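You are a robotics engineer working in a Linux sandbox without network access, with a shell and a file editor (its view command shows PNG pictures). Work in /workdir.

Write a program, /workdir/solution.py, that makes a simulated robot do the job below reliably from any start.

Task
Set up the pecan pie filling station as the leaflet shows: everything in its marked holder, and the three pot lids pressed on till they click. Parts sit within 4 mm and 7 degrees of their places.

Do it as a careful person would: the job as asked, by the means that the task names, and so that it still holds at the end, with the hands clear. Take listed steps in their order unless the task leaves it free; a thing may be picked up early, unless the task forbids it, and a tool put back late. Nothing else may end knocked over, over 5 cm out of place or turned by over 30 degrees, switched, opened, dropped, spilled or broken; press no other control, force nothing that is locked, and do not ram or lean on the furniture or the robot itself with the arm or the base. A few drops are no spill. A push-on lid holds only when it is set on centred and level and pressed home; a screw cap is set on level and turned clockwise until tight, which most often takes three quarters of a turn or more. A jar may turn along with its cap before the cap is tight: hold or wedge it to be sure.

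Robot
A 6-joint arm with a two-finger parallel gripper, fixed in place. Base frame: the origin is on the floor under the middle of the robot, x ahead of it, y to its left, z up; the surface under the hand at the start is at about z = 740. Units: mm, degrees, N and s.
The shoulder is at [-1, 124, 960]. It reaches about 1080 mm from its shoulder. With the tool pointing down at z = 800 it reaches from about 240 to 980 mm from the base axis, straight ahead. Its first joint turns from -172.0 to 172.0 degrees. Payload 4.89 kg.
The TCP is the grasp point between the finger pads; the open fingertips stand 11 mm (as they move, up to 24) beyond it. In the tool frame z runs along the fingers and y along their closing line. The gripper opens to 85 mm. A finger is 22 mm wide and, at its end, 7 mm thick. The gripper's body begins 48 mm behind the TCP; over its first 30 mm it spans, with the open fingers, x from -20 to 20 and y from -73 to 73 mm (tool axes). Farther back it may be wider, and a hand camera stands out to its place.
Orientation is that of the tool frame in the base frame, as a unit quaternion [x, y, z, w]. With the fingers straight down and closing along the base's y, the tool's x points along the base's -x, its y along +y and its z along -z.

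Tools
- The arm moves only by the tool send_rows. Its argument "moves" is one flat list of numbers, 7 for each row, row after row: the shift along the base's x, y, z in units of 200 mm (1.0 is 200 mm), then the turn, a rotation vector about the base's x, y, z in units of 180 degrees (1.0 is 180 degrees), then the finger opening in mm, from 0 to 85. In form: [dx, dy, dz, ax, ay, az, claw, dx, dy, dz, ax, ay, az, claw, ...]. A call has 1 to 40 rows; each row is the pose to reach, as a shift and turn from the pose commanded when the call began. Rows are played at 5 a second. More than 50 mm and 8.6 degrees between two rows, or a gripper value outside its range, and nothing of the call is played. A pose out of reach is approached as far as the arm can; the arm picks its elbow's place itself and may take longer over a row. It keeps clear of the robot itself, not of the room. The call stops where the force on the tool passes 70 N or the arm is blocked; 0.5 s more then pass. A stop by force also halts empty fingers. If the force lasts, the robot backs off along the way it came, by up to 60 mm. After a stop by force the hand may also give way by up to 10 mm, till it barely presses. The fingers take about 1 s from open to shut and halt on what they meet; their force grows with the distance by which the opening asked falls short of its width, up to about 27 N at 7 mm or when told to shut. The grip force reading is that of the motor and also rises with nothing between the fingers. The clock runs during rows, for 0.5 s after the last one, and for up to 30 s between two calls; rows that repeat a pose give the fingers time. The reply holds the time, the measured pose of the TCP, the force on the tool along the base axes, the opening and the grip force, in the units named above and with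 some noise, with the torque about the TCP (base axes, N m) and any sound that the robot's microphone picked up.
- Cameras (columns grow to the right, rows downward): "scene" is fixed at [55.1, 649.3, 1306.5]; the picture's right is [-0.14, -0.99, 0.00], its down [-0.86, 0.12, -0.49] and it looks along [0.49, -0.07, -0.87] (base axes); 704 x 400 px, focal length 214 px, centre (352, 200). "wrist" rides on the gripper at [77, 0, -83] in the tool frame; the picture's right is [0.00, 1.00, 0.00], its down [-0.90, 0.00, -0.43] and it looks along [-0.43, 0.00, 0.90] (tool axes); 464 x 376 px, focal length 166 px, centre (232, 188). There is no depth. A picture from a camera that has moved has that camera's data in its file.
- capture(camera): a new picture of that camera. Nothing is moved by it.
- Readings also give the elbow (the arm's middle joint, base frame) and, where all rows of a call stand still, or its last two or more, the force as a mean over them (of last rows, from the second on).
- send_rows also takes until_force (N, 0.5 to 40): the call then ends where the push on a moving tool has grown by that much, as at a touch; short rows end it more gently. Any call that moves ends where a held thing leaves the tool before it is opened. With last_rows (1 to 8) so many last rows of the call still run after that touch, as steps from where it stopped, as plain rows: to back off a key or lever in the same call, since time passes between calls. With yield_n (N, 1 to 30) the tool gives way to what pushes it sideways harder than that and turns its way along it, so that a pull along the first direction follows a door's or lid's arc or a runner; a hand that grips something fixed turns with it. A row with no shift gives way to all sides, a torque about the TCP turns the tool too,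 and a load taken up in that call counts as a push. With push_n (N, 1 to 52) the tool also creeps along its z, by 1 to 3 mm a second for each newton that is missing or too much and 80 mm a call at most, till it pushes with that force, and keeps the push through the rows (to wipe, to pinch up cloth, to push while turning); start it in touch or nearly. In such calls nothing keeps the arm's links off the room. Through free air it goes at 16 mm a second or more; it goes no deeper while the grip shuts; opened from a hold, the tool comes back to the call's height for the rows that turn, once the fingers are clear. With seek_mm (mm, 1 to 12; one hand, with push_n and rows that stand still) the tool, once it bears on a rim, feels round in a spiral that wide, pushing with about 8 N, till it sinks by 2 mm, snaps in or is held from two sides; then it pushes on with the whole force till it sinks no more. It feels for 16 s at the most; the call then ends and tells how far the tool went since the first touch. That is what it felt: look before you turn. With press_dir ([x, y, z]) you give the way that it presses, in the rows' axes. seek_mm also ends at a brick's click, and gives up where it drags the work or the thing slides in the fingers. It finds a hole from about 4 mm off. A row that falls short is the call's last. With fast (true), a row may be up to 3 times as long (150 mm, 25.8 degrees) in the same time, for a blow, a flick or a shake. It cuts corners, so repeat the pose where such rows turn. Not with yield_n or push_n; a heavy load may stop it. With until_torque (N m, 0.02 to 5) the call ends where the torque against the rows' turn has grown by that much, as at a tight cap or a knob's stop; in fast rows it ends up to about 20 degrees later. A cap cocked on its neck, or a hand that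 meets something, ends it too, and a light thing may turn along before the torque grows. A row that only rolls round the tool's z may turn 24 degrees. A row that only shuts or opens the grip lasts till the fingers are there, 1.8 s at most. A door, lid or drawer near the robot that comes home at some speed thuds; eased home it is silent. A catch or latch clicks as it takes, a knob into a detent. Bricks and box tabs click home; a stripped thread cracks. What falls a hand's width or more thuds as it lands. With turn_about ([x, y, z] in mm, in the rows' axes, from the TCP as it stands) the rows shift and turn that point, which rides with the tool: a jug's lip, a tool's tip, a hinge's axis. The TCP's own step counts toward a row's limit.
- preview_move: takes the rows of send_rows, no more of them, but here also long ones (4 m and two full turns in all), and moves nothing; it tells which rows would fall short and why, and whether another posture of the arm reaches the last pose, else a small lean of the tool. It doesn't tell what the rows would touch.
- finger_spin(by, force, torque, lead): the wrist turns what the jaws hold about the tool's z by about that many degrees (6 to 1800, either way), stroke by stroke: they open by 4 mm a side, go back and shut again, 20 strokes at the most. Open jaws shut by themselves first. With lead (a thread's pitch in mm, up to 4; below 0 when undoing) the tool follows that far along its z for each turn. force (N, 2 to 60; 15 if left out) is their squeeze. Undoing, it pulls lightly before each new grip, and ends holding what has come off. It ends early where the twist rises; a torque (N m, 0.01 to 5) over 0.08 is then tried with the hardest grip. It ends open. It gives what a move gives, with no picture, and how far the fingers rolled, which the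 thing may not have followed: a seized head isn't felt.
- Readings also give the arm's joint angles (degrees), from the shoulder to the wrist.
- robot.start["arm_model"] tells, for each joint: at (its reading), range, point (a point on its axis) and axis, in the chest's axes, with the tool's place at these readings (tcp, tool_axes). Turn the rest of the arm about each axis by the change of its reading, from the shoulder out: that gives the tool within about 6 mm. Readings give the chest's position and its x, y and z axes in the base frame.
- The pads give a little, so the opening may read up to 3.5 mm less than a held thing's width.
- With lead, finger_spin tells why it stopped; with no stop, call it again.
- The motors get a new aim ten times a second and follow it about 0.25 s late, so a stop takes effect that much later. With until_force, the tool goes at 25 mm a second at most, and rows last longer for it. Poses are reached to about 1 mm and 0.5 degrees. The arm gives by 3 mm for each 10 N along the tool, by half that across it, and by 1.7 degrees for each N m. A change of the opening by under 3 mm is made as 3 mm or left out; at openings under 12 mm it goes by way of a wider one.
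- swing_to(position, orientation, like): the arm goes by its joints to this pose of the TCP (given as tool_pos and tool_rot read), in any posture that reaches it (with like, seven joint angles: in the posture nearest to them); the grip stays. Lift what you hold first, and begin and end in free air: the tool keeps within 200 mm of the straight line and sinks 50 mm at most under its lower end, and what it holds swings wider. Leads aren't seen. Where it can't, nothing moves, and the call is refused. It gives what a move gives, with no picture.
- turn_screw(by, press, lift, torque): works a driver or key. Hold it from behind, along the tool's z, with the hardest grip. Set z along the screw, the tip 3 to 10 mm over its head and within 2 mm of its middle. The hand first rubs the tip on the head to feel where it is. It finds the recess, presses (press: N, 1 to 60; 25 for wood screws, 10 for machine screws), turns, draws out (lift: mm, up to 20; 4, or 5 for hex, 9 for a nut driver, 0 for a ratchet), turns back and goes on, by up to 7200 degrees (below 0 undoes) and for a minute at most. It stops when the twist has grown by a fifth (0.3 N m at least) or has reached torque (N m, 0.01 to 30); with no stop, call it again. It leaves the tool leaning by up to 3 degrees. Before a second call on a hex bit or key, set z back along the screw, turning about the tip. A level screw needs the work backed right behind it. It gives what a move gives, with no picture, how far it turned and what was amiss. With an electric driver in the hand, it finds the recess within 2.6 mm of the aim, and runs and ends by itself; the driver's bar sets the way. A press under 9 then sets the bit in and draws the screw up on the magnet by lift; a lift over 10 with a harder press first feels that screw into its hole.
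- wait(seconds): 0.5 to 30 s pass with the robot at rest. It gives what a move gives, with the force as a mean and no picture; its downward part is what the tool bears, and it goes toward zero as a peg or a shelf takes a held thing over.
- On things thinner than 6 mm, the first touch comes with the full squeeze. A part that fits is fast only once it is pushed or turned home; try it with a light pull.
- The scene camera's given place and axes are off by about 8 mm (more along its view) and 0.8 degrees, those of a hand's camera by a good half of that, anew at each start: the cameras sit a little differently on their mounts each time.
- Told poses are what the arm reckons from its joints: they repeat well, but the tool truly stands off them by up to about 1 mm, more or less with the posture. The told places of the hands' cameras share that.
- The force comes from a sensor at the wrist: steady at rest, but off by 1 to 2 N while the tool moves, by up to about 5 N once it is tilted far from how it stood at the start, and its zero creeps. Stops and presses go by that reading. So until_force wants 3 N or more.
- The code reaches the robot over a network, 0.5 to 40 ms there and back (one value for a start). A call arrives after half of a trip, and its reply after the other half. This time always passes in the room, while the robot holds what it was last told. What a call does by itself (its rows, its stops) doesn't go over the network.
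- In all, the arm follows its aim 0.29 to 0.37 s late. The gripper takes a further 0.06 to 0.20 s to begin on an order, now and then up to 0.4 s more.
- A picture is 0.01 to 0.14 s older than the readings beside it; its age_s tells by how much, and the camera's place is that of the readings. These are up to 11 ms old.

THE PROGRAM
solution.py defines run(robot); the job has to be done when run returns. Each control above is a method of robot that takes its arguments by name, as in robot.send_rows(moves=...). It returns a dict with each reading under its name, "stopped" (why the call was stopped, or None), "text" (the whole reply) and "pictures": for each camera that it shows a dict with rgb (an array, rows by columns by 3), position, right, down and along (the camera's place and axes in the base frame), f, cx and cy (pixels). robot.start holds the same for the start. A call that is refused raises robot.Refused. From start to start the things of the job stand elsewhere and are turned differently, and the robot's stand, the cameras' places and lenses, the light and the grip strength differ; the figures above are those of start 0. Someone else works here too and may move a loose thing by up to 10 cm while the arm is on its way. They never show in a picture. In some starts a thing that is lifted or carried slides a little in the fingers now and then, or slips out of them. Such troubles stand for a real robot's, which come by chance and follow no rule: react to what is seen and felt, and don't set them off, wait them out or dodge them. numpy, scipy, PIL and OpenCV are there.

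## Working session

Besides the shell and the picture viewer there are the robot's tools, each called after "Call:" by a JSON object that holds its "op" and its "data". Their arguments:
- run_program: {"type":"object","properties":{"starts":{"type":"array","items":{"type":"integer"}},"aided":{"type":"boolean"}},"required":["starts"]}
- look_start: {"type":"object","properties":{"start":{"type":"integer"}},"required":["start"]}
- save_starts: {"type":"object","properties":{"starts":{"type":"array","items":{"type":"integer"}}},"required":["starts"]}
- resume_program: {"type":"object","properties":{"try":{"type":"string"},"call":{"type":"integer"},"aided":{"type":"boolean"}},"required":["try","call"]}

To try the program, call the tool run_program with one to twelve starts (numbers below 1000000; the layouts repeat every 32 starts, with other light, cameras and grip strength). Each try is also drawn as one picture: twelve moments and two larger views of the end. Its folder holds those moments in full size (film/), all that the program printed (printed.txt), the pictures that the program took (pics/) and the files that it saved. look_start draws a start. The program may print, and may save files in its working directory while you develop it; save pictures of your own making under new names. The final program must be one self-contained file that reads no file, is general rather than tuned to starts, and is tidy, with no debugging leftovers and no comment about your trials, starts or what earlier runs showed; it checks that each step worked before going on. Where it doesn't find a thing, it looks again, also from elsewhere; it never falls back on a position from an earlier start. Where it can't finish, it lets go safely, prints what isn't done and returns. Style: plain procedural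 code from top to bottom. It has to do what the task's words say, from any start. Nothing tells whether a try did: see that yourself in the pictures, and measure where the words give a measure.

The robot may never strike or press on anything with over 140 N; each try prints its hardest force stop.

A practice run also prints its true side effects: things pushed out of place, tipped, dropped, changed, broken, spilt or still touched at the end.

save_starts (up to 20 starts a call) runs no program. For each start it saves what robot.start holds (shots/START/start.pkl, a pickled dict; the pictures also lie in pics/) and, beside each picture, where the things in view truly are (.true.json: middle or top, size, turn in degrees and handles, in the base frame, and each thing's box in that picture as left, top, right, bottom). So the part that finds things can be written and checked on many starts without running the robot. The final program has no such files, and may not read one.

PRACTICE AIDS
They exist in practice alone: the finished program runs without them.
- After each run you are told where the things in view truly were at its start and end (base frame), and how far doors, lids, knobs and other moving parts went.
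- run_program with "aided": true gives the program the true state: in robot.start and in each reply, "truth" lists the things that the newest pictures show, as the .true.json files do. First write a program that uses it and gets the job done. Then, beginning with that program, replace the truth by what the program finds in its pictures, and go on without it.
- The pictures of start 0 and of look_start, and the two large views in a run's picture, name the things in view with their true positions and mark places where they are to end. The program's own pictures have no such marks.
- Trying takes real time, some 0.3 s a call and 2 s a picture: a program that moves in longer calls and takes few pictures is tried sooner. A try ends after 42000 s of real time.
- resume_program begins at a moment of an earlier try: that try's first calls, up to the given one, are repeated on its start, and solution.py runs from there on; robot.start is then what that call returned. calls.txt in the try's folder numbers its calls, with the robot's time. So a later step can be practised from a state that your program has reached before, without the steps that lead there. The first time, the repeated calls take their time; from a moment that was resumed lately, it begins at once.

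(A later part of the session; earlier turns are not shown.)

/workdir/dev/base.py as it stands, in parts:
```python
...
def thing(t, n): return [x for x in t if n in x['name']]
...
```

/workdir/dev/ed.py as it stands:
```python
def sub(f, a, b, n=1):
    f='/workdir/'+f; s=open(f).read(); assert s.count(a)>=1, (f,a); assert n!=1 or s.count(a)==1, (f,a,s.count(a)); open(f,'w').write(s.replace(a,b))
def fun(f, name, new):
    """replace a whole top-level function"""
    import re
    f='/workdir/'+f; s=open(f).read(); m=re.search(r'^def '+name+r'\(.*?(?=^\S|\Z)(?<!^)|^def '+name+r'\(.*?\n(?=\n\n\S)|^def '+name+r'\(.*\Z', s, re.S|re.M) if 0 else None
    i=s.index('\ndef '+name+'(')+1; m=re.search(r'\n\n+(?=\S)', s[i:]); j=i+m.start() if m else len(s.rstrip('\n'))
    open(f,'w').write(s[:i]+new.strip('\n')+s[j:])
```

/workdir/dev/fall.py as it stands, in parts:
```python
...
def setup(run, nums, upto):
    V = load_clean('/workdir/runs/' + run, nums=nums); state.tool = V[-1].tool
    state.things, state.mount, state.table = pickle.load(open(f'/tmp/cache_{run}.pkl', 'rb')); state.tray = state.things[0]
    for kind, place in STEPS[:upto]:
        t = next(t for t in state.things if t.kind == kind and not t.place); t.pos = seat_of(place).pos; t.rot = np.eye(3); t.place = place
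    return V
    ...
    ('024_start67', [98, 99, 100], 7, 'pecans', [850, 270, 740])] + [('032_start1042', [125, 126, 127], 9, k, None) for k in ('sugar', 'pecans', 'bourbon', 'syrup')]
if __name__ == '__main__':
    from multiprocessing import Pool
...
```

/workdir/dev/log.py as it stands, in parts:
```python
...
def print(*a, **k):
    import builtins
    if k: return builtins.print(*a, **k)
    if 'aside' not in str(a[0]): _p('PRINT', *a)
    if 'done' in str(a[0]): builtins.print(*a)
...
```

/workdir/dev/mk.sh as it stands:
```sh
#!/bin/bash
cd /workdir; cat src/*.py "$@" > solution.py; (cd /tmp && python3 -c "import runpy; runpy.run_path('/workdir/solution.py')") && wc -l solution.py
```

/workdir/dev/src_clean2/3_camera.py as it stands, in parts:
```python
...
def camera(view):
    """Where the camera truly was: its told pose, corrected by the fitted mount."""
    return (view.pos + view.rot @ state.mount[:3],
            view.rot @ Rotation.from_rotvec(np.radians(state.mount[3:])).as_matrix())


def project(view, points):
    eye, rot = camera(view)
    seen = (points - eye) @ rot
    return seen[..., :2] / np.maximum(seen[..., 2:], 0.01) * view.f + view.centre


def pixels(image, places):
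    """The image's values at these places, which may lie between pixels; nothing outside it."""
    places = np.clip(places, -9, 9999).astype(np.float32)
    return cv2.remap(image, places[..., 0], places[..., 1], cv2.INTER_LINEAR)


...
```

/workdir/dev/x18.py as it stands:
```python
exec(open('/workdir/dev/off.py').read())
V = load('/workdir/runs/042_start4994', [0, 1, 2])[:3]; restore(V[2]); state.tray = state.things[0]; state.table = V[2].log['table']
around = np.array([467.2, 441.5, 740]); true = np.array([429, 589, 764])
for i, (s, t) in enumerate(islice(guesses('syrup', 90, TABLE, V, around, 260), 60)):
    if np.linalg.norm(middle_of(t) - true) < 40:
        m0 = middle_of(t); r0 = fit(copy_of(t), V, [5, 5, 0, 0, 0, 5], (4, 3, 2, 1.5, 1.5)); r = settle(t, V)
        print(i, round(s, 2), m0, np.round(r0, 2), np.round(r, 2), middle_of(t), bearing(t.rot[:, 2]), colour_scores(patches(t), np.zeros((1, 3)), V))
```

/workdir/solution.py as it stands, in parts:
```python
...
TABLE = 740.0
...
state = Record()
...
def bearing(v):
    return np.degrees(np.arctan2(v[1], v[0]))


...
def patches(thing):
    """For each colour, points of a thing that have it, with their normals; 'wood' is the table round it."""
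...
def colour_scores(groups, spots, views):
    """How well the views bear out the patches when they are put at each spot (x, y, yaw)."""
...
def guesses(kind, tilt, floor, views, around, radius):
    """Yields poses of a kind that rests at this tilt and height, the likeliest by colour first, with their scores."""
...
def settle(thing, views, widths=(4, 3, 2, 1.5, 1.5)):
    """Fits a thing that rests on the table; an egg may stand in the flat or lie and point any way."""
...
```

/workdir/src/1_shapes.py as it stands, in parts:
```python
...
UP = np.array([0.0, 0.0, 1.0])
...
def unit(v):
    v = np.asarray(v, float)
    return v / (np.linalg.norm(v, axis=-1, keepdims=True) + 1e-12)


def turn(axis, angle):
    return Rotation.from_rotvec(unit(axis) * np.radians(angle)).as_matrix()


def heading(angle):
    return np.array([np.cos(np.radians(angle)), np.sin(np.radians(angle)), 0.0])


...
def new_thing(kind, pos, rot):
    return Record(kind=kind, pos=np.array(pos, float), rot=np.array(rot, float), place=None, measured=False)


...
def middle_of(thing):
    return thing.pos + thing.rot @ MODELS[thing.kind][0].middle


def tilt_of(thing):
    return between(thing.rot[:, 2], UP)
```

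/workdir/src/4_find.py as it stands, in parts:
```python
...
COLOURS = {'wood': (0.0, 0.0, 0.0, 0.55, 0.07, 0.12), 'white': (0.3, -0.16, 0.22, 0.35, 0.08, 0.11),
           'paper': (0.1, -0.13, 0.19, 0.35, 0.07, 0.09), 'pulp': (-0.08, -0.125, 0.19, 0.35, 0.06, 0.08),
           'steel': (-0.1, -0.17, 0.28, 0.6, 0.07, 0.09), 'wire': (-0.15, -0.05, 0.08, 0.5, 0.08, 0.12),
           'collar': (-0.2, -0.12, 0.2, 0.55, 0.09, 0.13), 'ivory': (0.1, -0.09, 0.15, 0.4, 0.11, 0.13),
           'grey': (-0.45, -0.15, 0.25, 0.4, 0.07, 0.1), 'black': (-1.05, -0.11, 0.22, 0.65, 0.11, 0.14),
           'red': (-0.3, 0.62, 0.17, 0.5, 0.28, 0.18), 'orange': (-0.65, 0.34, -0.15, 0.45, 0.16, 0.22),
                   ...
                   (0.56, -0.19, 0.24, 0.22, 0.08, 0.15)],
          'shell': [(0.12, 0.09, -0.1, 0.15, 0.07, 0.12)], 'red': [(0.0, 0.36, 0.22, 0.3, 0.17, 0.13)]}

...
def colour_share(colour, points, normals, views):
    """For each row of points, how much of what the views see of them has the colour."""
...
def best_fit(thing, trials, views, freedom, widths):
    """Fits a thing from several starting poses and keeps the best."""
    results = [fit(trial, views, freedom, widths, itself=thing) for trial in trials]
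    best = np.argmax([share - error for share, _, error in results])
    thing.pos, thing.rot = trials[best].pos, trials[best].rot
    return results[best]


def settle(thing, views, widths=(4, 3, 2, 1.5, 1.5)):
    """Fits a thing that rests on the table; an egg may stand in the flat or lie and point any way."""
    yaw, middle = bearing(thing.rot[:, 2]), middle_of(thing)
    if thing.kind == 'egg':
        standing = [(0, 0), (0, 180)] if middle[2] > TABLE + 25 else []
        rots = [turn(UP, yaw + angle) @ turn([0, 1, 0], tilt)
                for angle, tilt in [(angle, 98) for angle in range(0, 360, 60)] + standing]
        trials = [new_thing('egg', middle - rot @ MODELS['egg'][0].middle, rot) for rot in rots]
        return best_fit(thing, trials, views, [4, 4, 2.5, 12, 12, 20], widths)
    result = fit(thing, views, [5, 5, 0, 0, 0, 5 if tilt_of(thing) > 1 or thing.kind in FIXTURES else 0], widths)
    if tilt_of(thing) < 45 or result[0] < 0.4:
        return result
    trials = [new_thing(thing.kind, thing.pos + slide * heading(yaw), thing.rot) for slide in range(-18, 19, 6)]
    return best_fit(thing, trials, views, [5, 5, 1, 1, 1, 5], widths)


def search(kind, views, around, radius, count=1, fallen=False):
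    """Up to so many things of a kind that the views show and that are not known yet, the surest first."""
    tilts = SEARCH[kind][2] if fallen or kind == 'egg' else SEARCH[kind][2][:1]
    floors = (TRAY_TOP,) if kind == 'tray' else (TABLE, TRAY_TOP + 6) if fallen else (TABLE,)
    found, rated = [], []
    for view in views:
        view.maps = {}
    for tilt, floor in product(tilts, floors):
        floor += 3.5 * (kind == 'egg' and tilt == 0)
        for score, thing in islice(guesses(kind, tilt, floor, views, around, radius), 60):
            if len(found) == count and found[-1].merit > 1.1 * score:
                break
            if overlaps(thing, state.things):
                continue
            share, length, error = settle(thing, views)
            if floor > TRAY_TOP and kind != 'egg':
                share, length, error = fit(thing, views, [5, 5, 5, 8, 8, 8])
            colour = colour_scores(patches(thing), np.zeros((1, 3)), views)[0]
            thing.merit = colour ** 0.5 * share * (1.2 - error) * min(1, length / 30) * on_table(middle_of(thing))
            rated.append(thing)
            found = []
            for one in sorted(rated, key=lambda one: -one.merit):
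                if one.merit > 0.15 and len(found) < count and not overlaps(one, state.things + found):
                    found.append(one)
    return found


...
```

View /workdir/runs/042_start4994/film.png

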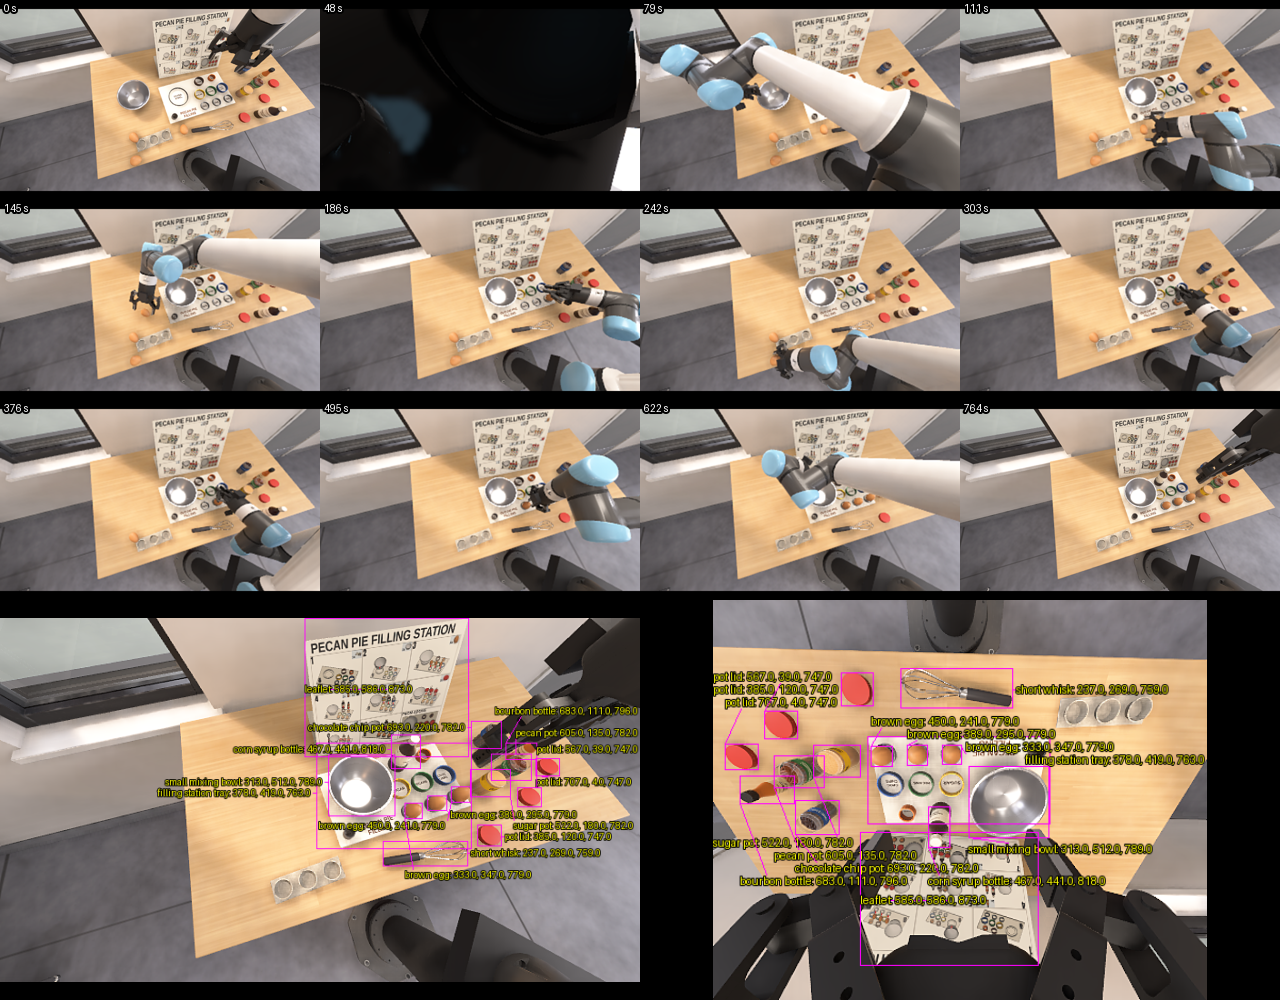

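```bash
cd /workdir; python3 - <<'E'
exec(open('/workdir/dev/ed.py').read())
sub('src/4_find.py', '''    if tilt_of(thing) < 45 or result[0] < 0.4:
        return result
    trials = [new_thing(thing.kind, thing.pos + slide * heading(yaw), thing.rot) for slide in range(-18, 19, 6)]
''', '''    if tilt_of(thing) < 45 or result[0] < 0.3:
        return result
    if result[0] < 0.65:
        middle = middle_of(thing)
        trials = [new_thing(thing.kind, middle + aside * heading(yaw + 90) + spin @ (thing.pos - middle), spin @ thing.rot)
                  for aside in (-7, 0, 7) for spin in (turn(UP, angle) for angle in (-8, 0, 8))]
        best_fit(thing, trials, views, [5, 5, 0, 0, 0, 5], widths)
    trials = [new_thing(thing.kind, thing.pos + slide * heading(yaw), thing.rot) for slide in range(-18, 19, 6)]
''')
sub('src/4_find.py', '''        middle = middle_of(thing)
        trials = [new_thing(thing.kind, middle + aside * heading(yaw + 90) + spin @ (thing.pos - middle), spin @ thing.rot)
                  for aside in (-7, 0, 7) for spin in (turn(UP, angle) for angle in (-8, 0, 8))]
''', '''        middle, spins = middle_of(thing), [turn(UP, angle) for angle in (-8, 0, 8)]
        trials = [new_thing(thing.kind, middle + spin @ (thing.pos - middle + aside * heading(yaw + 90)),
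                            spin @ thing.rot) for aside, spin in product((-7, 0, 7), spins)]
''')
E
python3 dev/x18.py; timeout 540 python3 dev/fall.py
```

```text
1 0.32 [421.59 582.83 764.1 ] [  0.36 348.44   0.47] [  0.8  356.37   0.35] [428.17 589.71 764.22] 131.50201202888186 [0.38]
9 0.23 [447.41 583.81 764.1 ] [  0.39 336.36   0.49] [  0.57 351.92   0.35] [440.47 576.55 764.53] -47.10157404730765 [0.14]
40 0.12 [421.32 593.82 764.1 ] [  0.27 377.68   0.53] [  0.27 377.68   0.53] [424.62 591.48 764.1 ] 113.5995644474963 [0.23]
43 0.12 [407.41 589.2  764.1 ] [  0.21 265.86   0.53] [  0.21 265.86   0.53] [405.48 588.54 764.1 ] 151.33656947623888 [0.16]
040_start4994 76 syrup [(0.43, [428.0, 590.0, 764.0], 90)] 9s
040_start4994 79 syrup [(0.42, [429.0, 590.0, 764.0], 90)] 25s
040_start4994 87 syrup [(0.35, [428.0, 589.0, 764.0], 90)] 38s
040_start4994 95 syrup [] 38s
040_start4994 103 syrup [(0.37, [428.0, 590.0, 764.0], 90)] 32s
040_start5005 89 sugar [(0.26, [813.0, 261.0, 767.0], 90)] 3s
040_start5006 104 chocolate [(0.51, [861.0, 424.0, 782.0], 0)] 0s
032_start1042 125 lid [(0.89, [646.0, 234.0, 747.0], 5), (0.64, [842.0, 240.0, 749.0], 4), (0.63, [567.0, 89.0, 747.0], 0)] 1s
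024_start67 98 pecans [(0.26, [919.0, 275.0, 767.0], 90)] 1s
032_start1042 125 sugar [(0.23, [480.0, 461.0, 797.0], 2)] 0s
032_start1042 125 pecans [(0.17, [527.0, 399.0, 799.0], 3)] 0s
032_start1042 125 bourbon [(0.3, [620.0, 425.0, 807.0], 2)] 2s
032_start1042 125 syrup [(0.3, [565.0, 493.0, 818.0], 3)] 6s
```

```bash
cd /workdir; md5sum solution.py; cat > dev/x19.py <<'E'
exec(open('/workdir/dev/fall.py').read().split("if __name__")[0])
for run, nums, upto, kind, around, true in (('024_start67', [98, 99, 100], 7, 'pecans', [850, 270, 740], [893, 270, 767]), ('040_start5005', [89, 90, 91], 6, 'sugar', [800, 250, 740], [813, 261, 767])):
    V = setup(run, nums, upto); state.things = [t for t in state.things if t.kind != kind]
    for i, (s, t) in enumerate(islice(guesses(kind, 90, TABLE, V, np.array(around, float), 260), 8)):
        m0, b0 = middle_of(t), bearing(t.rot[:, 2]); r = settle(t, V); c = colour_scores(patches(t), np.zeros((1, 3)), V)[0]
        print(i, round(s, 2), m0, round(b0), np.round(r, 2), middle_of(t), round(bearing(t.rot[:, 2])), round(c, 2), 'merit', round(c ** .5 * r[0] * (1.2 - r[2]), 2))
E
python3 dev/x19.py
```

```text
b8e29293ea3f9eec22431aee857ce503  solution.py
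0 0.16 [911.87 274.17 767.  ] 173 [  0.69 197.98   0.25] [918.64 275.28 767.23] -168 0.15 merit 0.26
1 0.15 [887.17 276.6  767.  ] 23 [  0.84 209.5    0.25] [892.86 269.54 767.06] 13 0.15 merit 0.31
2 0.12 [891.4  262.72 767.  ] 1 [  0.83 209.5    0.25] [892.87 269.53 767.06] 13 0.15 merit 0.31
3 0.11 [928.25 272.58 767.  ] 75 [  0.16 188.21   0.57] [925.01 267.25 767.  ] 71 0.1 merit 0.03
0 0.24 [834.34 234.07 767.  ] -164 [  0.15 210.22   0.53] [838.44 231.46 767.  ] -162 0.24 merit 0.05
1 0.22 [852.09 262.26 767.  ] -134 [  0.15 215.44   0.55] [854.29 263.36 767.  ] -137 0.19 merit 0.04
2 0.22 [845.31 288.7  767.  ] 153 [  0.15 220.65   0.52] [848.82 285.41 767.  ] 154 0.18 merit 0.04
3 0.18 [816.6  259.79 767.  ] -10 [  0.66 227.98   0.26] [813.32 260.98 767.26] -13 0.17 merit 0.26
4 0.13 [831.39 309.57 767.  ] -61 [  0.09 216.42   0.53] [831.98 308.31 767.  ] -60 0.16 merit 0.02
5 0.13 [796.67 237.54 767.  ] -68 [  0.1  226.98   0.53] [796.38 241.02 767.  ] -63 0.14 merit 0.03
6 0.13 [830.08 238.98 767.  ] 108 [  0.18 218.67   0.55] [830.64 239.12 767.  ] 113 0.12 merit 0.04
7 0.12 [835.04 216.43 767.  ] 71 [  0.17 214.26   0.54] [840.5  215.59 767.  ] 70 0.1 merit 0.03
```

```bash
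cd /workdir; python3 - <<'E'
exec(open('/workdir/dev/ed.py').read())
sub('src/4_find.py', "found[-1].merit > 1.1 * score:", "found[-1].merit > (0.9 * score ** 0.5 if fallen else 1.1 * score):")
E
cat > dev/x19.py <<'E'
exec(open('/workdir/dev/fall.py').read().split("if __name__")[0])
for run, nums, upto, kind, around, key in (('024_start67', [98, 99, 100], 7, 'pecans', [850, 270, 740], 'green'), ('040_start5005', [89, 90, 91], 6, 'sugar', [800, 250, 740], 'yellow')):
    V = setup(run, nums, upto); state.things = [t for t in state.things if t.kind != kind]
    t = search(kind, V, np.array(around, float), 260, 1, True)[0]; G = patches(t)
    print(middle_of(t), t.merit, {c: round(float(colour_share(c, p[None], n[None], V)[0]), 2) for c, (p, n) in G.items()})
    for c in (key, kind):
        p, n = G[c]
        vals = np.vstack([pixels(v.tints, project(v, p)[None])[0][(n * unit(camera(v)[0] - p)).sum(1) > .3] for v in V])
        print(c, COLOURS[c], len(vals), np.percentile(vals, [15, 50, 85], axis=0).round(2).tolist() if len(vals) else '')
E
python3 dev/x19.py
```

```text
[892.86 269.54 767.06] 0.30998714670600175 {'green': 0.39, 'pecans': 0.07, 'wood': 0.87}
green (-0.7, -0.42, -0.07, 0.5, 0.22, 0.22) 12 [[-0.53, -0.62, -0.19], [-0.31, -0.51, -0.09], [-0.08, -0.36, 0.07]]
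pecans (-0.7, 0.3, 0.0, 0.45, 0.17, 0.18) 0 
[813.32 260.98 767.26] 0.2588110541976832 {'yellow': 0.5, 'sugar': 0.07, 'wood': 0.88}
yellow (-0.5, 0.07, -0.7, 0.5, 0.15, 0.4) 15 [[-0.29, -0.0, -0.82], [-0.04, 0.02, -0.67], [0.05, 0.03, -0.49]]
sugar (0.0, 0.05, -0.12, 0.25, 0.07, 0.1) 0 
```

```bash
cd /workdir; python3 - <<'E'
exec(open('/workdir/dev/ed.py').read())
sub('src/4_find.py', "'red': [(0.0, 0.36, 0.22, 0.3, 0.17, 0.13)]}", """'red': [(0.0, 0.36, 0.22, 0.3, 0.17, 0.13)],
          'yellow': [(-0.05, 0.02, -0.68, 0.3, 0.12, 0.32)], 'green': [(-0.25, -0.5, -0.08, 0.3, 0.22, 0.22)],
          'blue': [(-0.25, -0.38, 0.62, 0.3, 0.19, 0.22)]}""")
E
timeout 250 python3 dev/fall.py; timeout 320 python3 dev/det2.py runs/040_* runs/038_* | sed 's/\[700.0, 1280.0\]//' | tr '\n' '|'
```

```text
040_start4994 76 syrup [(0.43, [428.0, 590.0, 764.0], 90)] 13s
040_start4994 79 syrup [(0.42, [429.0, 590.0, 764.0], 90)] 34s
040_start4994 87 syrup [(0.35, [428.0, 589.0, 764.0], 90)] 44s
040_start4994 95 syrup [] 34s
040_start4994 103 syrup [(0.37, [428.0, 590.0, 764.0], 90)] 51s
040_start5005 89 sugar [(0.29, [813.0, 261.0, 767.0], 90)] 4s
040_start5006 104 chocolate [(0.51, [861.0, 424.0, 782.0], 0)] 0s
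032_start1042 125 lid [(0.89, [646.0, 234.0, 747.0], 5), (0.64, [842.0, 240.0, 749.0], 4), (0.63, [567.0, 89.0, 747.0], 0)] 1s
024_start67 98 pecans [(0.35, [893.0, 270.0, 767.0], 90)] 2s
032_start1042 125 sugar [(0.23, [480.0, 461.0, 797.0], 2)] 0s
032_start1042 125 pecans [(0.17, [527.0, 399.0, 799.0], 3)] 0s
032_start1042 125 bourbon [(0.3, [620.0, 425.0, 807.0], 2)] 7s
032_start1042 125 syrup [(0.3, [565.0, 493.0, 818.0], 3)] 15s
040_start4993  |040_start4994  |040_start4996  |040_start4997  |040_start4999  |040_start5000  |040_start5002  |040_start5003  |040_start5005  |040_start5006  |040_start5008  |040_start5009  bourbon d4 m0.43 tilt 0/0|038_start1045  syrup d1 m0.25 tilt 0/0; flat d2 m0.20 tilt 0/0; egg d6 m0.17 tilt 112/98|038_start2006  |038_start2021  |038_start2032  |038_start2061  |038_start2067  |
```

```bash
cd /workdir; dev/mk.sh; cp solution.py dev/clean3.py; md5sum solution.py; awk 'length > 120 {print FILENAME": "FNR}' solution.py; grep -n "open(\|pickle\|truth" solution.py; diff dev/clean2.py solution.py | grep -c '^[<>]'
```

```text
1560 solution.py
e648c6796269846ac1c5cf65c936cb42  solution.py
73
```

Call:
{"op": "run_program", "data": {"starts": [5010,5011,5012,5013,5014,5015,5016,5017,5018,5019,5020,5021]}}

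```text
start 5010: the program ran to its end; ended at 1232 s after 881 calls; force stops 0; side effects: none; picture: runs/043_start5010/film.png
truly, at the start (base frame, mm): filling station tray middle [474.0, 485.0, 763.0], turned -50.0 degrees; small mixing bowl middle [258.0, 806.0, 778.0], turned 130.0 degrees; brown egg middle [145.0, 487.0, 760.0], turned -49.0 degrees; brown egg middle [26.0, 809.0, 759.0], turned 157.0 degrees; brown egg middle [199.0, 418.0, 760.0], turned -101.0 degrees; sugar pot middle [738.0, 315.0, 782.0], turned -173.0 degrees; pecan pot middle [558.0, 196.0, 782.0], turned 45.0 degrees; chocolate chip pot middle [773.0, 183.0, 782.0], turned -83.0 degrees; corn syrup bottle middle [811.0, 61.0, 807.0], turned 113.0 degrees; bourbon bottle middle [660.0, 258.0, 796.0], turned -139.0 degrees; short whisk middle [384.0, 300.0, 759.0], turned -39.0 degrees; pot lid middle [680.0, 81.0, 747.0], turned 28.0 degrees; pot lid middle [567.0, 90.0, 747.0], turned -141.0 degrees; pot lid middle [845.0, 242.0, 747.0], turned -46.0 degrees; egg flat middle [104.0, 599.0, 749.0], turned -44.0 degrees
truly, at the end (base frame, mm): filling station tray middle [474.0, 485.0, 763.0], turned -50.0 degrees; small mixing bowl middle [421.0, 585.0, 789.0], turned 128.0 degrees; brown egg middle [425.0, 421.0, 779.0], turned -145.0 degrees; brown egg middle [471.0, 358.0, 779.0], turned -73.0 degrees; brown egg middle [520.0, 303.0, 779.0], turned -91.0 degrees; sugar pot middle [481.0, 469.0, 793.0], turned -98.0 degrees; pecan pot middle [530.0, 408.0, 793.0], turned 45.0 degrees; chocolate chip pot middle [580.0, 350.0, 793.0], turned -83.0 degrees; corn syrup bottle middle [567.0, 496.0, 818.0], turned 113.0 degrees; bourbon bottle middle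 [623.0, 427.0, 807.0], turned -139.0 degrees; short whisk middle [293.0, 565.0, 865.0], turned 15.0 degrees; pot lid middle [530.0, 408.0, 834.0], turned 28.0 degrees; pot lid middle [481.0, 469.0, 834.0], turned -66.0 degrees; pot lid middle [580.0, 350.0, 834.0], turned -46.0 degrees
bowl: 1.2 mm aside, -0.5 mm high, 0.2 degrees
egg 3: 2.3 mm aside, -0.8 mm high, 4.9 degrees
egg 3: 2.4 mm aside, -0.8 mm high, 4.6 degrees
egg 3: 2.3 mm aside, -0.8 mm high, 4.4 degrees
egg 2: 3.2 mm aside, -0.9 mm high, 10.3 degrees
egg 2: 2.9 mm aside, -1.3 mm high, 10.3 degrees
egg 2: 2.6 mm aside, -0.9 mm high, 6.4 degrees
egg 2: 2.4 mm aside, -0.7 mm high, 4.2 degrees
egg 2: 2.8 mm aside, -0.8 mm high, 6.9 degrees
egg 2: 2.8 mm aside, -0.7 mm high, 6.9 degrees
egg 2: 2.8 mm aside, -0.8 mm high, 4.2 degrees
egg 2: 2.7 mm aside, -1.0 mm high, 8.1 degrees
egg 2: 2.5 mm aside, -0.7 mm high, 4.5 degrees
egg 1: 3.2 mm aside, -1.0 mm high, 9.0 degrees
egg 1: 2.6 mm aside, -0.7 mm high, 3.3 degrees
egg 3: 2.7 mm aside, -0.8 mm high, 5.9 degrees
egg 2: 2.7 mm aside, -0.7 mm high, 5.0 degrees
egg 1: 2.6 mm aside, -0.7 mm high, 3.2 degrees
egg 3: 3.0 mm aside, -0.9 mm high, 8.3 degrees
egg 3: 2.7 mm aside, -0.8 mm high, 4.2 degrees
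egg 3: 2.7 mm aside, -0.8 mm high, 4.1 degrees
egg 2: 2.7 mm aside, -0.8 mm high, 5.0 degrees
egg 1: 2.6 mm aside, -0.7 mm high, 3.3 degrees
syrup: 1.0 mm aside, 0.1 mm high, 0.3 degrees
bourbon: 0.5 mm aside, -0.5 mm high, 0.2 degrees
sugar: 0.7 mm aside, -0.3 mm high, 0.5 degrees
pecans: 0.7 mm aside, -0.3 mm high, 0.2 degrees
chocolate: 0.6 mm aside, -0.7 mm high, 0.2 degrees
whisk: 0.8 mm aside, 0.1 mm high, 0.5 degrees
egg 3: 2.6 mm aside, -0.4 mm high, 4.8 degrees
egg 2: 2.8 mm aside, -0.5 mm high, 5.0 degrees
egg 1: 2.7 mm aside, -0.5 mm high, 3.9 degrees
done

start 5011: the program ran to its end; ended at 1667 s after 1111 calls; force stops 0; side effects: none; picture: runs/043_start5011/film.png
truly, at the start (base frame, mm): filling station tray middle [478.0, 456.0, 763.0], turned 142.0 degrees; small mixing bowl middle [247.0, 763.0, 778.0], turned 153.0 degrees; brown egg middle [95.0, 729.0, 760.0], turned -20.0 degrees; brown egg middle [92.0, 545.0, 759.0], turned -144.0 degrees; brown egg middle [232.0, 465.0, 759.0], turned 81.0 degrees; sugar pot middle [876.0, 311.0, 782.0], turned -88.0 degrees; pecan pot middle [752.0, 192.0, 782.0], turned -101.0 degrees; chocolate chip pot middle [717.0, -83.0, 782.0], turned -79.0 degrees; corn syrup bottle middle [704.0, 259.0, 807.0], turned -138.0 degrees; bourbon bottle middle [649.0, 85.0, 796.0], turned -92.0 degrees; short whisk middle [339.0, 309.0, 759.0], turned -48.0 degrees; pot lid middle [614.0, 166.0, 747.0], turned 168.0 degrees; pot lid middle [750.0, 19.0, 747.0], turned 64.0 degrees; pot lid middle [619.0, 2.0, 747.0], turned 85.0 degrees
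truly, at the end (base frame, mm): filling station tray middle [478.0, 456.0, 763.0], turned 142.0 degrees; small mixing bowl middle [553.0, 370.0, 789.0], turned 154.0 degrees; brown egg middle [516.0, 528.0, 779.0], turned 159.0 degrees; brown egg middle [393.0, 628.0, 779.0], turned 108.0 degrees; brown egg middle [452.0, 580.0, 779.0], turned -88.0 degrees; sugar pot middle [466.0, 472.0, 793.0], turned 137.0 degrees; pecan pot middle [407.0, 520.0, 793.0], turned -86.0 degrees; chocolate chip pot middle [347.0, 567.0, 793.0], turned -67.0 degrees; corn syrup bottle middle [390.0, 425.0, 818.0], turned -138.0 degrees; bourbon bottle middle [320.0, 481.0, 807.0], turned -92.0 degrees; short whisk middle [673.0, 415.0, 865.0], turned 120.0 degrees; pot lid middle [347.0, 567.0, 834.0], turned 145.0 degrees; pot lid middle [407.0, 520.0, 834.0], turned 50.0 degrees; pot lid middle [466.0, 472.0, 834.0], turned 100.0 degrees
bowl: 1.6 mm aside, -1.3 mm high, 0.3 degrees
egg 3: 2.9 mm aside, -1.0 mm high, 9.0 degrees
egg 3: 3.3 mm aside, -0.7 mm high, 7.6 degrees
egg 3: 2.9 mm aside, -0.7 mm high, 5.6 degrees
egg 3: 2.8 mm aside, -0.8 mm high, 4.5 degrees
egg 3: 2.7 mm aside, -0.7 mm high, 4.4 degrees
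egg 3: 2.7 mm aside, -0.6 mm high, 4.5 degrees
egg 3: 2.8 mm aside, -0.7 mm high, 4.2 degrees
egg 2: 3.1 mm aside, -1.1 mm high, 9.4 degrees
egg 2: 2.6 mm aside, -0.9 mm high, 5.5 degrees
egg 2: 2.6 mm aside, -0.9 mm high, 3.5 degrees
egg 1: 2.2 mm aside, -1.0 mm high, 8.0 degrees
egg 1: 2.2 mm aside, -0.8 mm high, 3.4 degrees
egg 3: 2.7 mm aside, -0.8 mm high, 5.2 degrees
egg 2: 2.6 mm aside, -0.8 mm high, 3.5 degrees
egg 1: 2.3 mm aside, -1.0 mm high, 3.5 degrees
egg 3: 2.4 mm aside, -0.7 mm high, 3.6 degrees
egg 3: 2.3 mm aside, -0.9 mm high, 8.3 degrees
egg 3: 2.3 mm aside, -0.9 mm high, 5.5 degrees
egg 3: 3.2 mm aside, -1.0 mm high, 9.0 degrees
egg 3: 2.1 mm aside, -1.3 mm high, 8.6 degrees
egg 3: 2.4 mm aside, -0.9 mm high, 5.1 degrees
egg 3: 2.4 mm aside, -0.7 mm high, 4.2 degrees
egg 3: 2.3 mm aside, -0.8 mm high, 4.1 degrees
egg 2: 2.6 mm aside, -0.8 mm high, 3.8 degrees
egg 1: 2.8 mm aside, -0.7 mm high, 5.6 degrees
egg 1: 2.8 mm aside, -0.8 mm high, 4.4 degrees
egg 1: 2.8 mm aside, -0.8 mm high, 4.3 degrees
egg 1: 2.5 mm aside, -0.7 mm high, 3.5 degrees
egg 3: 2.4 mm aside, -0.8 mm high, 4.3 degrees
egg 2: 2.6 mm aside, -0.9 mm high, 3.9 degrees
egg 1: 2.4 mm aside, -0.7 mm high, 3.6 degrees
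syrup: 0.9 mm aside, -0.9 mm high, 0.1 degrees
bourbon: 0.7 mm aside, -0.9 mm high, 0.4 degrees
sugar: 1.1 mm aside, -0.2 mm high, 1.6 degrees
pecans: 0.5 mm aside, -0.2 mm high, 0.5 degrees
chocolate: 1.0 mm aside, -0.2 mm high, 1.2 degrees
sugar lid: it slipped out of the fingers
pecans lid: it slipped out of the fingers
whisk: 1.1 mm aside, -0.1 mm high, 0.0 degrees
egg 3: 2.8 mm aside, -0.8 mm high, 4.5 degrees
egg 2: 2.7 mm aside, -0.9 mm high, 3.6 degrees
egg 1: 2.3 mm aside, -0.6 mm high, 4.3 degrees
done

start 5012: the program ran to its end; ended at 920 s after 624 calls; force stops 0; side effects: none; picture: runs/043_start5012/film.png
truly, at the start (base frame, mm): filling station tray middle [620.0, -48.0, 763.0], turned -90.0 degrees; small mixing bowl middle [684.0, 395.0, 778.0], turned -161.0 degrees; brown egg middle [353.0, 391.0, 759.0], turned -171.0 degrees; brown egg middle [409.0, 532.0, 759.0], turned 169.0 degrees; brown egg middle [565.0, 185.0, 760.0], turned -52.0 degrees; sugar pot middle [399.0, -469.0, 782.0], turned 139.0 degrees; pecan pot middle [589.0, -330.0, 782.0], turned 21.0 degrees; chocolate chip pot middle [689.0, -334.0, 782.0], turned 2.0 degrees; corn syrup bottle middle [670.0, -500.0, 807.0], turned -41.0 degrees; bourbon bottle middle [497.0, -490.0, 796.0], turned 14.0 degrees; short whisk middle [405.0, -23.0, 759.0], turned -94.0 degrees; pot lid middle [425.0, -205.0, 747.0], turned -69.0 degrees; pot lid middle [473.0, -589.0, 747.0], turned 164.0 degrees; pot lid middle [429.0, -380.0, 747.0], turned -174.0 degrees
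truly, at the end (base frame, mm): filling station tray middle [620.0, -48.0, 763.0], turned -90.0 degrees; small mixing bowl middle [642.0, 62.0, 789.0], turned -161.0 degrees; brown egg middle [542.0, -141.0, 779.0], turned 73.0 degrees; brown egg middle [541.0, -218.0, 779.0], turned 157.0 degrees; brown egg middle [542.0, -68.0, 779.0], turned 26.0 degrees; sugar pot middle [615.0, -66.0, 793.0], turned 35.0 degrees; pecan pot middle [616.0, -142.0, 793.0], turned 36.0 degrees; chocolate chip pot middle [617.0, -219.0, 793.0], turned 32.0 degrees; corn syrup bottle middle [699.0, -97.0, 818.0], turned -41.0 degrees; bourbon bottle middle [699.0, -187.0, 807.0], turned 14.0 degrees; short whisk middle [530.0, 129.0, 865.0], turned -30.0 degrees; pot lid middle [616.0, -142.0, 834.0], turned -54.0 degrees; pot lid middle [617.0, -219.0, 834.0], turned 164.0 degrees; pot lid middle [615.0, -66.0, 834.0], turned 81.0 degrees
bowl: 0.8 mm aside, -0.8 mm high, 0.3 degrees
egg 3: 2.7 mm aside, -1.0 mm high, 6.6 degrees
egg 3: 2.6 mm aside, -0.8 mm high, 3.5 degrees
egg 2: 2.6 mm aside, -0.9 mm high, 8.1 degrees
egg 2: 2.4 mm aside, -0.6 mm high, 4.0 degrees
egg 1: 3.0 mm aside, -0.9 mm high, 8.0 degrees
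egg 1: 2.6 mm aside, -0.8 mm high, 7.5 degrees
egg 1: 2.6 mm aside, -0.8 mm high, 5.9 degrees
egg 1: 2.3 mm aside, -0.7 mm high, 4.0 degrees
egg 3: 2.6 mm aside, -0.8 mm high, 3.8 degrees
egg 2: 2.4 mm aside, -0.8 mm high, 4.2 degrees
egg 1: 2.3 mm aside, -0.7 mm high, 4.0 degrees
syrup: 0.3 mm aside, -0.1 mm high, 0.1 degrees
bourbon: 0.3 mm aside, -0.4 mm high, 0.1 degrees
sugar: 0.7 mm aside, -0.7 mm high, 0.6 degrees
pecans: 0.1 mm aside, -0.3 mm high, 0.1 degrees
chocolate: 0.7 mm aside, -0.4 mm high, 0.1 degrees
whisk: 0.6 mm aside, -0.3 mm high, 0.3 degrees
egg 3: 2.7 mm aside, -0.5 mm high, 3.6 degrees
egg 2: 2.5 mm aside, -0.5 mm high, 4.4 degrees
egg 1: 2.3 mm aside, -0.6 mm high, 4.1 degrees
done

start 5013: the program ran to its end; ended at 1165 s after 807 calls; force stops 0; side effects: none; picture: runs/043_start5013/film.png
truly, at the start (base frame, mm): filling station tray middle [635.0, 50.0, 763.0], turned -90.0 degrees; small mixing bowl middle [688.0, 466.0, 778.0], turned -125.0 degrees; brown egg middle [556.0, 577.0, 759.0], turned 91.0 degrees; brown egg middle [421.0, 436.0, 759.0], turned 6.0 degrees; brown egg middle [681.0, 329.0, 759.0], turned 96.0 degrees; sugar pot middle [728.0, -437.0, 782.0], turned 121.0 degrees; pecan pot middle [456.0, -345.0, 782.0], turned 140.0 degrees; chocolate chip pot middle [611.0, -299.0, 782.0], turned 96.0 degrees; corn syrup bottle middle [406.0, -211.0, 807.0], turned 65.0 degrees; bourbon bottle middle [591.0, -463.0, 796.0], turned -148.0 degrees; short whisk middle [457.0, -16.0, 759.0], turned -81.0 degrees; pot lid middle [873.0, -261.0, 747.0], turned -152.0 degrees; pot lid middle [505.0, -243.0, 747.0], turned -89.0 degrees; pot lid middle [503.0, -443.0, 747.0], turned -44.0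 degrees
truly, at the end (base frame, mm): filling station tray middle [635.0, 50.0, 763.0], turned -90.0 degrees; small mixing bowl middle [658.0, 161.0, 789.0], turned -125.0 degrees; brown egg middle [557.0, -124.0, 779.0], turned -53.0 degrees; brown egg middle [558.0, 33.0, 779.0], turned 64.0 degrees; brown egg middle [553.0, -46.0, 779.0], turned -107.0 degrees; sugar pot middle [631.0, 32.0, 793.0], turned -164.0 degrees; pecan pot middle [630.0, -45.0, 793.0], turned 155.0 degrees; chocolate chip pot middle [630.0, -121.0, 793.0], turned 67.0 degrees; corn syrup bottle middle [713.0, 1.0, 818.0], turned 65.0 degrees; bourbon bottle middle [713.0, -91.0, 807.0], turned -145.0 degrees; short whisk middle [547.0, 228.0, 865.0], turned -35.0 degrees; pot lid middle [630.0, -121.0, 834.0], turned -153.0 degrees; pot lid middle [630.0, -45.0, 834.0], turned -89.0 degrees; pot lid middle [631.0, 32.0, 834.0], turned 30.0 degrees
bowl: 0.3 mm aside, -0.2 mm high, 0.3 degrees
egg 3: 2.6 mm aside, -0.8 mm high, 7.8 degrees
egg 3: 2.6 mm aside, -0.7 mm high, 5.0 degrees
egg 3: 3.1 mm aside, -1.1 mm high, 9.8 degrees
egg 3: 2.5 mm aside, -0.7 mm high, 4.0 degrees
egg 2: 2.9 mm aside, -0.9 mm high, 10.3 degrees
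egg 2: 2.6 mm aside, -0.5 mm high, 3.5 degrees
egg 1: 3.0 mm aside, -0.8 mm high, 7.9 degrees
egg 1: 2.6 mm aside, -0.7 mm high, 5.4 degrees
egg 1: 2.3 mm aside, -0.7 mm high, 4.8 degrees
egg 1: 2.4 mm aside, -0.7 mm high, 5.2 degrees
egg 1: 2.6 mm aside, -0.7 mm high, 4.8 degrees
egg 1: 2.7 mm aside, -0.7 mm high, 4.9 degrees
egg 1: 2.6 mm aside, -0.7 mm high, 2.8 degrees
egg 3: 2.8 mm aside, -0.8 mm high, 4.8 degrees
egg 2: 2.6 mm aside, -0.6 mm high, 3.6 degrees
egg 1: 2.6 mm aside, -0.6 mm high, 2.8 degrees
syrup: 0.5 mm aside, 0.2 mm high, 0.1 degrees
bourbon: 0.9 mm aside, -0.1 mm high, 0.2 degrees
sugar: 0.9 mm aside, -0.3 mm high, 0.5 degrees
pecans: 0.6 mm aside, -0.1 mm high, 0.6 degrees
chocolate: it slipped out of the fingers
chocolate: 0.9 mm aside, -0.3 mm high, 0.4 degrees
whisk: 0.3 mm aside, -0.0 mm high, 0.3 degrees
egg 3: 2.7 mm aside, -0.5 mm high, 4.9 degrees
egg 2: 2.6 mm aside, -0.2 mm high, 4.0 degrees
egg 1: 2.6 mm aside, -0.4 mm high, 3.2 degrees
done

start 5014: the program ran to its end; ended at 1058 s after 715 calls; force stops 0; side effects: none; picture: runs/043_start5014/film.png
truly, at the start (base frame, mm): filling station tray middle [473.0, 441.0, 763.0], turned -47.0 degrees; small mixing bowl middle [336.0, 798.0, 778.0], turned 168.0 degrees; brown egg middle [168.0, 724.0, 759.0], turned -152.0 degrees; brown egg middle [44.0, 526.0, 759.0], turned -12.0 degrees; brown egg middle [292.0, 424.0, 759.0], turned 105.0 degrees; sugar pot middle [796.0, 82.0, 782.0], turned 102.0 degrees; pecan pot middle [757.0, 315.0, 782.0], turned 133.0 degrees; chocolate chip pot middle [716.0, -42.0, 782.0], turned 17.0 degrees; corn syrup bottle middle [644.0, 211.0, 807.0], turned 151.0 degrees; bourbon bottle middle [860.0, 312.0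, 796.0], turned -101.0 degrees; short whisk middle [366.0, 271.0, 759.0], turned -43.0 degrees; pot lid middle [505.0, 137.0, 747.0], turned 111.0 degrees; pot lid middle [635.0, 110.0, 747.0], turned 141.0 degrees; pot lid middle [616.0, 12.0, 747.0], turned 124.0 degrees
truly, at the end (base frame, mm): filling station tray middle [473.0, 441.0, 763.0], turned -47.0 degrees; small mixing bowl middle [415.0, 537.0, 789.0], turned 168.0 degrees; brown egg middle [528.0, 260.0, 779.0], turned -18.0 degrees; brown egg middle [481.0, 317.0, 779.0], turned -5.0 degrees; brown egg middle [428.0, 376.0, 779.0], turned 56.0 degrees; sugar pot middle [482.0, 425.0, 793.0], turned 177.0 degrees; pecan pot middle [534.0, 368.0, 793.0], turned 133.0 degrees; chocolate chip pot middle [585.0, 312.0, 793.0], turned 17.0 degrees; corn syrup bottle middle [564.0, 457.0, 818.0], turned 151.0 degrees; bourbon bottle middle [625.0, 391.0, 807.0], turned -101.0 degrees; short whisk middle [287.0, 512.0, 865.0], turned 16.0 degrees; pot lid middle [482.0, 425.0, 834.0], turned 126.0 degrees; pot lid middle [585.0, 312.0, 834.0], turned 140.0 degrees; pot lid middle [534.0, 368.0, 834.0], turned 109.0 degrees
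bowl: 0.9 mm aside, -0.4 mm high, 0.2 degrees
egg 3: 2.4 mm aside, -0.8 mm high, 5.4 degrees
egg 3: 2.9 mm aside, -0.9 mm high, 8.8 degrees
egg 3: 2.4 mm aside, -0.7 mm high, 5.2 degrees
egg 3: 2.5 mm aside, -0.8 mm high, 5.1 degrees
egg 3: 2.6 mm aside, -0.7 mm high, 3.7 degrees
egg 2: 2.9 mm aside, -0.9 mm high, 7.6 degrees
egg 2: 2.5 mm aside, -0.8 mm high, 3.3 degrees
egg 1: 2.5 mm aside, -0.8 mm high, 5.3 degrees
egg 1: 2.4 mm aside, -0.9 mm high, 5.5 degrees
egg 1: 2.7 mm aside, -0.8 mm high, 7.6 degrees
egg 1: 2.6 mm aside, -0.7 mm high, 4.1 degrees
egg 3: 2.6 mm aside, -0.7 mm high, 3.9 degrees
egg 2: 2.6 mm aside, -0.8 mm high, 3.3 degrees
egg 1: 2.6 mm aside, -0.7 mm high, 4.1 degrees
syrup: 0.3 mm aside, -0.0 mm high, 0.1 degrees
bourbon: 0.2 mm aside, -0.4 mm high, 0.2 degrees
sugar: 0.3 mm aside, -0.5 mm high, 0.3 degrees
pecans: 0.4 mm aside, -0.5 mm high, 0.2 degrees
chocolate: 0.9 mm aside, -0.5 mm high, 0.2 degrees
whisk: 0.8 mm aside, -0.0 mm high, 0.1 degrees
egg 3: 2.6 mm aside, -0.5 mm high, 3.8 degrees
egg 2: 2.5 mm aside, -0.4 mm high, 4.1 degrees
egg 1: 2.5 mm aside, -0.6 mm high, 4.1 degrees
done

start 5015: the program ran to its end; ended at 1339 s after 960 calls; force stops 0; side effects: none; picture: runs/043_start5015/film.png
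truly, at the start (base frame, mm): filling station tray middle [404.0, 489.0, 763.0], turned -42.0 degrees; small mixing bowl middle [201.0, 781.0, 778.0], turned -44.0 degrees; brown egg middle [15.0, 620.0, 759.0], turned -161.0 degrees; brown egg middle [63.0, 537.0, 759.0], turned -105.0 degrees; brown egg middle [-67.0, 741.0, 760.0], turned 131.0 degrees; sugar pot middle [514.0, 213.0, 782.0], turned -53.0 degrees; pecan pot middle [812.0, 431.0, 782.0], turned 107.0 degrees; chocolate chip pot middle [761.0, 138.0, 782.0], turned 19.0 degrees; corn syrup bottle middle [773.0, 257.0, 807.0], turned -143.0 degrees; bourbon bottle middle [558.0, 147.0, 796.0], turned -112.0 degrees; short whisk middle [225.0, 404.0, 759.0], turned -48.0 degrees; pot lid middle [657.0, 331.0, 747.0], turned -135.0 degrees; pot lid middle [726.0, 5.0, 747.0], turned -95.0 degrees; pot lid middle [854.0, 197.0, 747.0], turned -163.0 degrees; egg flat middle [67.0, 633.0, 749.0], turned -45.0 degrees
truly, at the end (base frame, mm): filling station tray middle [404.0, 489.0, 763.0], turned -42.0 degrees; small mixing bowl middle [337.0, 578.0, 789.0], turned -43.0 degrees; brown egg middle [367.0, 418.0, 779.0], turned 161.0 degrees; brown egg middle [419.0, 365.0, 779.0], turned -19.0 degrees; brown egg middle [479.0, 312.0, 779.0], turned 88.0 degrees; sugar pot middle [413.0, 473.0, 793.0], turned -158.0 degrees; pecan pot middle [472.0, 422.0, 793.0], turned 107.0 degrees; chocolate chip pot middle [530.0, 371.0, 793.0], turned 34.0 degrees; corn syrup bottle middle [492.0, 513.0, 818.0], turned -143.0 degrees; bourbon bottle middle [561.0, 455.0, 807.0], turned -112.0 degrees; short whisk middle [213.0, 541.0, 865.0], turned 30.0 degrees; pot lid middle [413.0, 473.0, 834.0],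 turned -63.0 degrees; pot lid middle [530.0, 371.0, 834.0], turned -95.0 degrees; pot lid middle [472.0, 422.0, 834.0], turned -163.0 degrees
bowl: 1.1 mm aside, -0.5 mm high, 0.4 degrees
egg 3: 2.4 mm aside, -0.7 mm high, 4.8 degrees
egg 3: 3.1 mm aside, -0.8 mm high, 9.2 degrees
egg 3: 2.7 mm aside, -0.5 mm high, 4.3 degrees
egg 3: 2.8 mm aside, -0.7 mm high, 6.7 degrees
egg 3: 2.7 mm aside, -0.4 mm high, 4.4 degrees
egg 2: 2.8 mm aside, -1.0 mm high, 7.4 degrees
egg 2: 3.2 mm aside, -1.3 mm high, 13.8 degrees
egg 2: 2.6 mm aside, -0.6 mm high, 5.9 degrees
egg 2: 2.6 mm aside, -0.6 mm high, 4.2 degrees
egg 2: 2.7 mm aside, -0.6 mm high, 4.3 degrees
egg 2: 2.5 mm aside, -0.7 mm high, 5.4 degrees
egg 2: 2.9 mm aside, -0.4 mm high, 6.4 degrees
egg 2: 2.7 mm aside, -0.8 mm high, 6.9 degrees
egg 2: 2.7 mm aside, -0.5 mm high, 2.8 degrees
egg 1: 2.5 mm aside, -0.6 mm high, 5.4 degrees
egg 1: 2.8 mm aside, -0.8 mm high, 8.1 degrees
egg 1: 2.6 mm aside, -0.5 mm high, 4.5 degrees
egg 1: 2.8 mm aside, -0.6 mm high, 5.1 degrees
egg 1: 2.9 mm aside, -0.9 mm high, 8.3 degrees
egg 1: 2.9 mm aside, -0.6 mm high, 5.1 degrees
egg 1: 3.0 mm aside, -0.8 mm high, 7.4 degrees
egg 1: 2.9 mm aside, -0.6 mm high, 4.9 degrees
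egg 3: 2.8 mm aside, -0.4 mm high, 5.1 degrees
egg 2: 2.8 mm aside, -0.3 mm high, 2.9 degrees
egg 1: 2.8 mm aside, -0.6 mm high, 5.0 degrees
syrup: 0.8 mm aside, 0.2 mm high, 0.1 degrees
bourbon: 0.5 mm aside, -0.3 mm high, 0.2 degrees
sugar: 0.9 mm aside, -0.3 mm high, 0.1 degrees
pecans: 0.3 mm aside, -0.2 mm high, 0.1 degrees
chocolate: 0.3 mm aside, -0.2 mm high, 0.2 degrees
whisk: 0.1 mm aside, -0.1 mm high, 0.2 degrees
egg 3: 3.0 mm aside, -0.3 mm high, 5.6 degrees
egg 2: 2.7 mm aside, -0.2 mm high, 3.1 degrees
egg 1: 2.9 mm aside, -0.3 mm high, 5.9 degrees
done

start 5016: the program ran to its end; ended at 840 s after 572 calls; force stops 0; side effects: none; picture: runs/043_start5016/film.png
truly, at the start (base frame, mm): filling station tray middle [602.0, 18.0, 763.0], turned -98.0 degrees; small mixing bowl middle [637.0, 415.0, 778.0], turned -44.0 degrees; brown egg middle [474.0, 434.0, 772.0], turned -163.0 degrees; brown egg middle [379.0, 578.0, 759.0], turned -140.0 degrees; brown egg middle [397.0, 287.0, 759.0], turned 12.0 degrees; sugar pot middle [515.0, -261.0, 782.0], turned 88.0 degrees; pecan pot middle [607.0, -264.0, 782.0], turned -72.0 degrees; chocolate chip pot middle [564.0, -442.0, 782.0], turned 3.0 degrees; corn syrup bottle middle [395.0, -431.0, 807.0], turned 58.0 degrees; bourbon bottle middle [408.0, -144.0, 796.0], turned 122.0 degrees; short whisk middle [384.0, 117.0, 759.0], turned -90.0 degrees; pot lid middle [429.0, -325.0, 747.0], turned -115.0 degrees; pot lid middle [817.0, -180.0, 747.0], turned -151.0 degrees; pot lid middle [827.0, -318.0, 747.0], turned -156.0 degrees
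truly, at the end (base frame, mm): filling station tray middle [602.0, 18.0, 763.0], turned -98.0 degrees; small mixing bowl middle [642.0, 125.0, 789.0], turned -43.0 degrees; brown egg middle [518.0, 11.0, 779.0], turned -164.0 degrees; brown egg middle [496.0, -140.0, 779.0], turned -7.0 degrees; brown egg middle [509.0, -67.0, 779.0], turned 40.0 degrees; sugar pot middle [595.0, 2.0, 793.0], turned 162.0 degrees; pecan pot middle [585.0, -75.0, 793.0], turned -72.0 degrees; chocolate chip pot middle [574.0, -152.0, 793.0], turned 18.0 degrees; corn syrup bottle middle [672.0, -41.0, 818.0], turned 58.0 degrees; bourbon bottle middle [661.0, -131.0, 807.0], turned 122.0 degrees; short whisk middle [539.0, 207.0, 865.0], turned -30.0 degrees; pot lid middle [595.0, 2.0, 834.0], turned -115.0 degrees; pot lid middle [585.0, -75.0, 834.0], turned -137.0 degrees; pot lid middle [574.0, -152.0, 834.0], turned -156.0 degrees
bowl: 1.9 mm aside, -0.5 mm high, 0.2 degrees
egg 3: 3.4 mm aside, -1.0 mm high, 10.8 degrees
egg 3: 2.8 mm aside, -0.7 mm high, 5.1 degrees
egg 3: 2.5 mm aside, -0.7 mm high, 3.9 degrees
egg 2: 2.8 mm aside, -0.6 mm high, 6.8 degrees
egg 2: 2.6 mm aside, -0.5 mm high, 4.6 degrees
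egg 1: 2.9 mm aside, -0.7 mm high, 6.0 degrees
egg 1: 2.5 mm aside, -0.6 mm high, 4.3 degrees
egg 3: 2.6 mm aside, -0.4 mm high, 4.1 degrees
egg 2: 2.9 mm aside, -0.4 mm high, 4.6 degrees
egg 1: 2.5 mm aside, -0.4 mm high, 4.3 degrees
syrup: 0.7 mm aside, 0.1 mm high, 0.1 degrees
bourbon: 0.6 mm aside, -0.2 mm high, 0.1 degrees
sugar: 0.5 mm aside, -0.3 mm high, 0.6 degrees
pecans: 0.2 mm aside, -0.4 mm high, 0.4 degrees
chocolate: 0.4 mm aside, -0.4 mm high, 0.2 degrees
whisk: 1.0 mm aside, -0.0 mm high, 1.2 degrees
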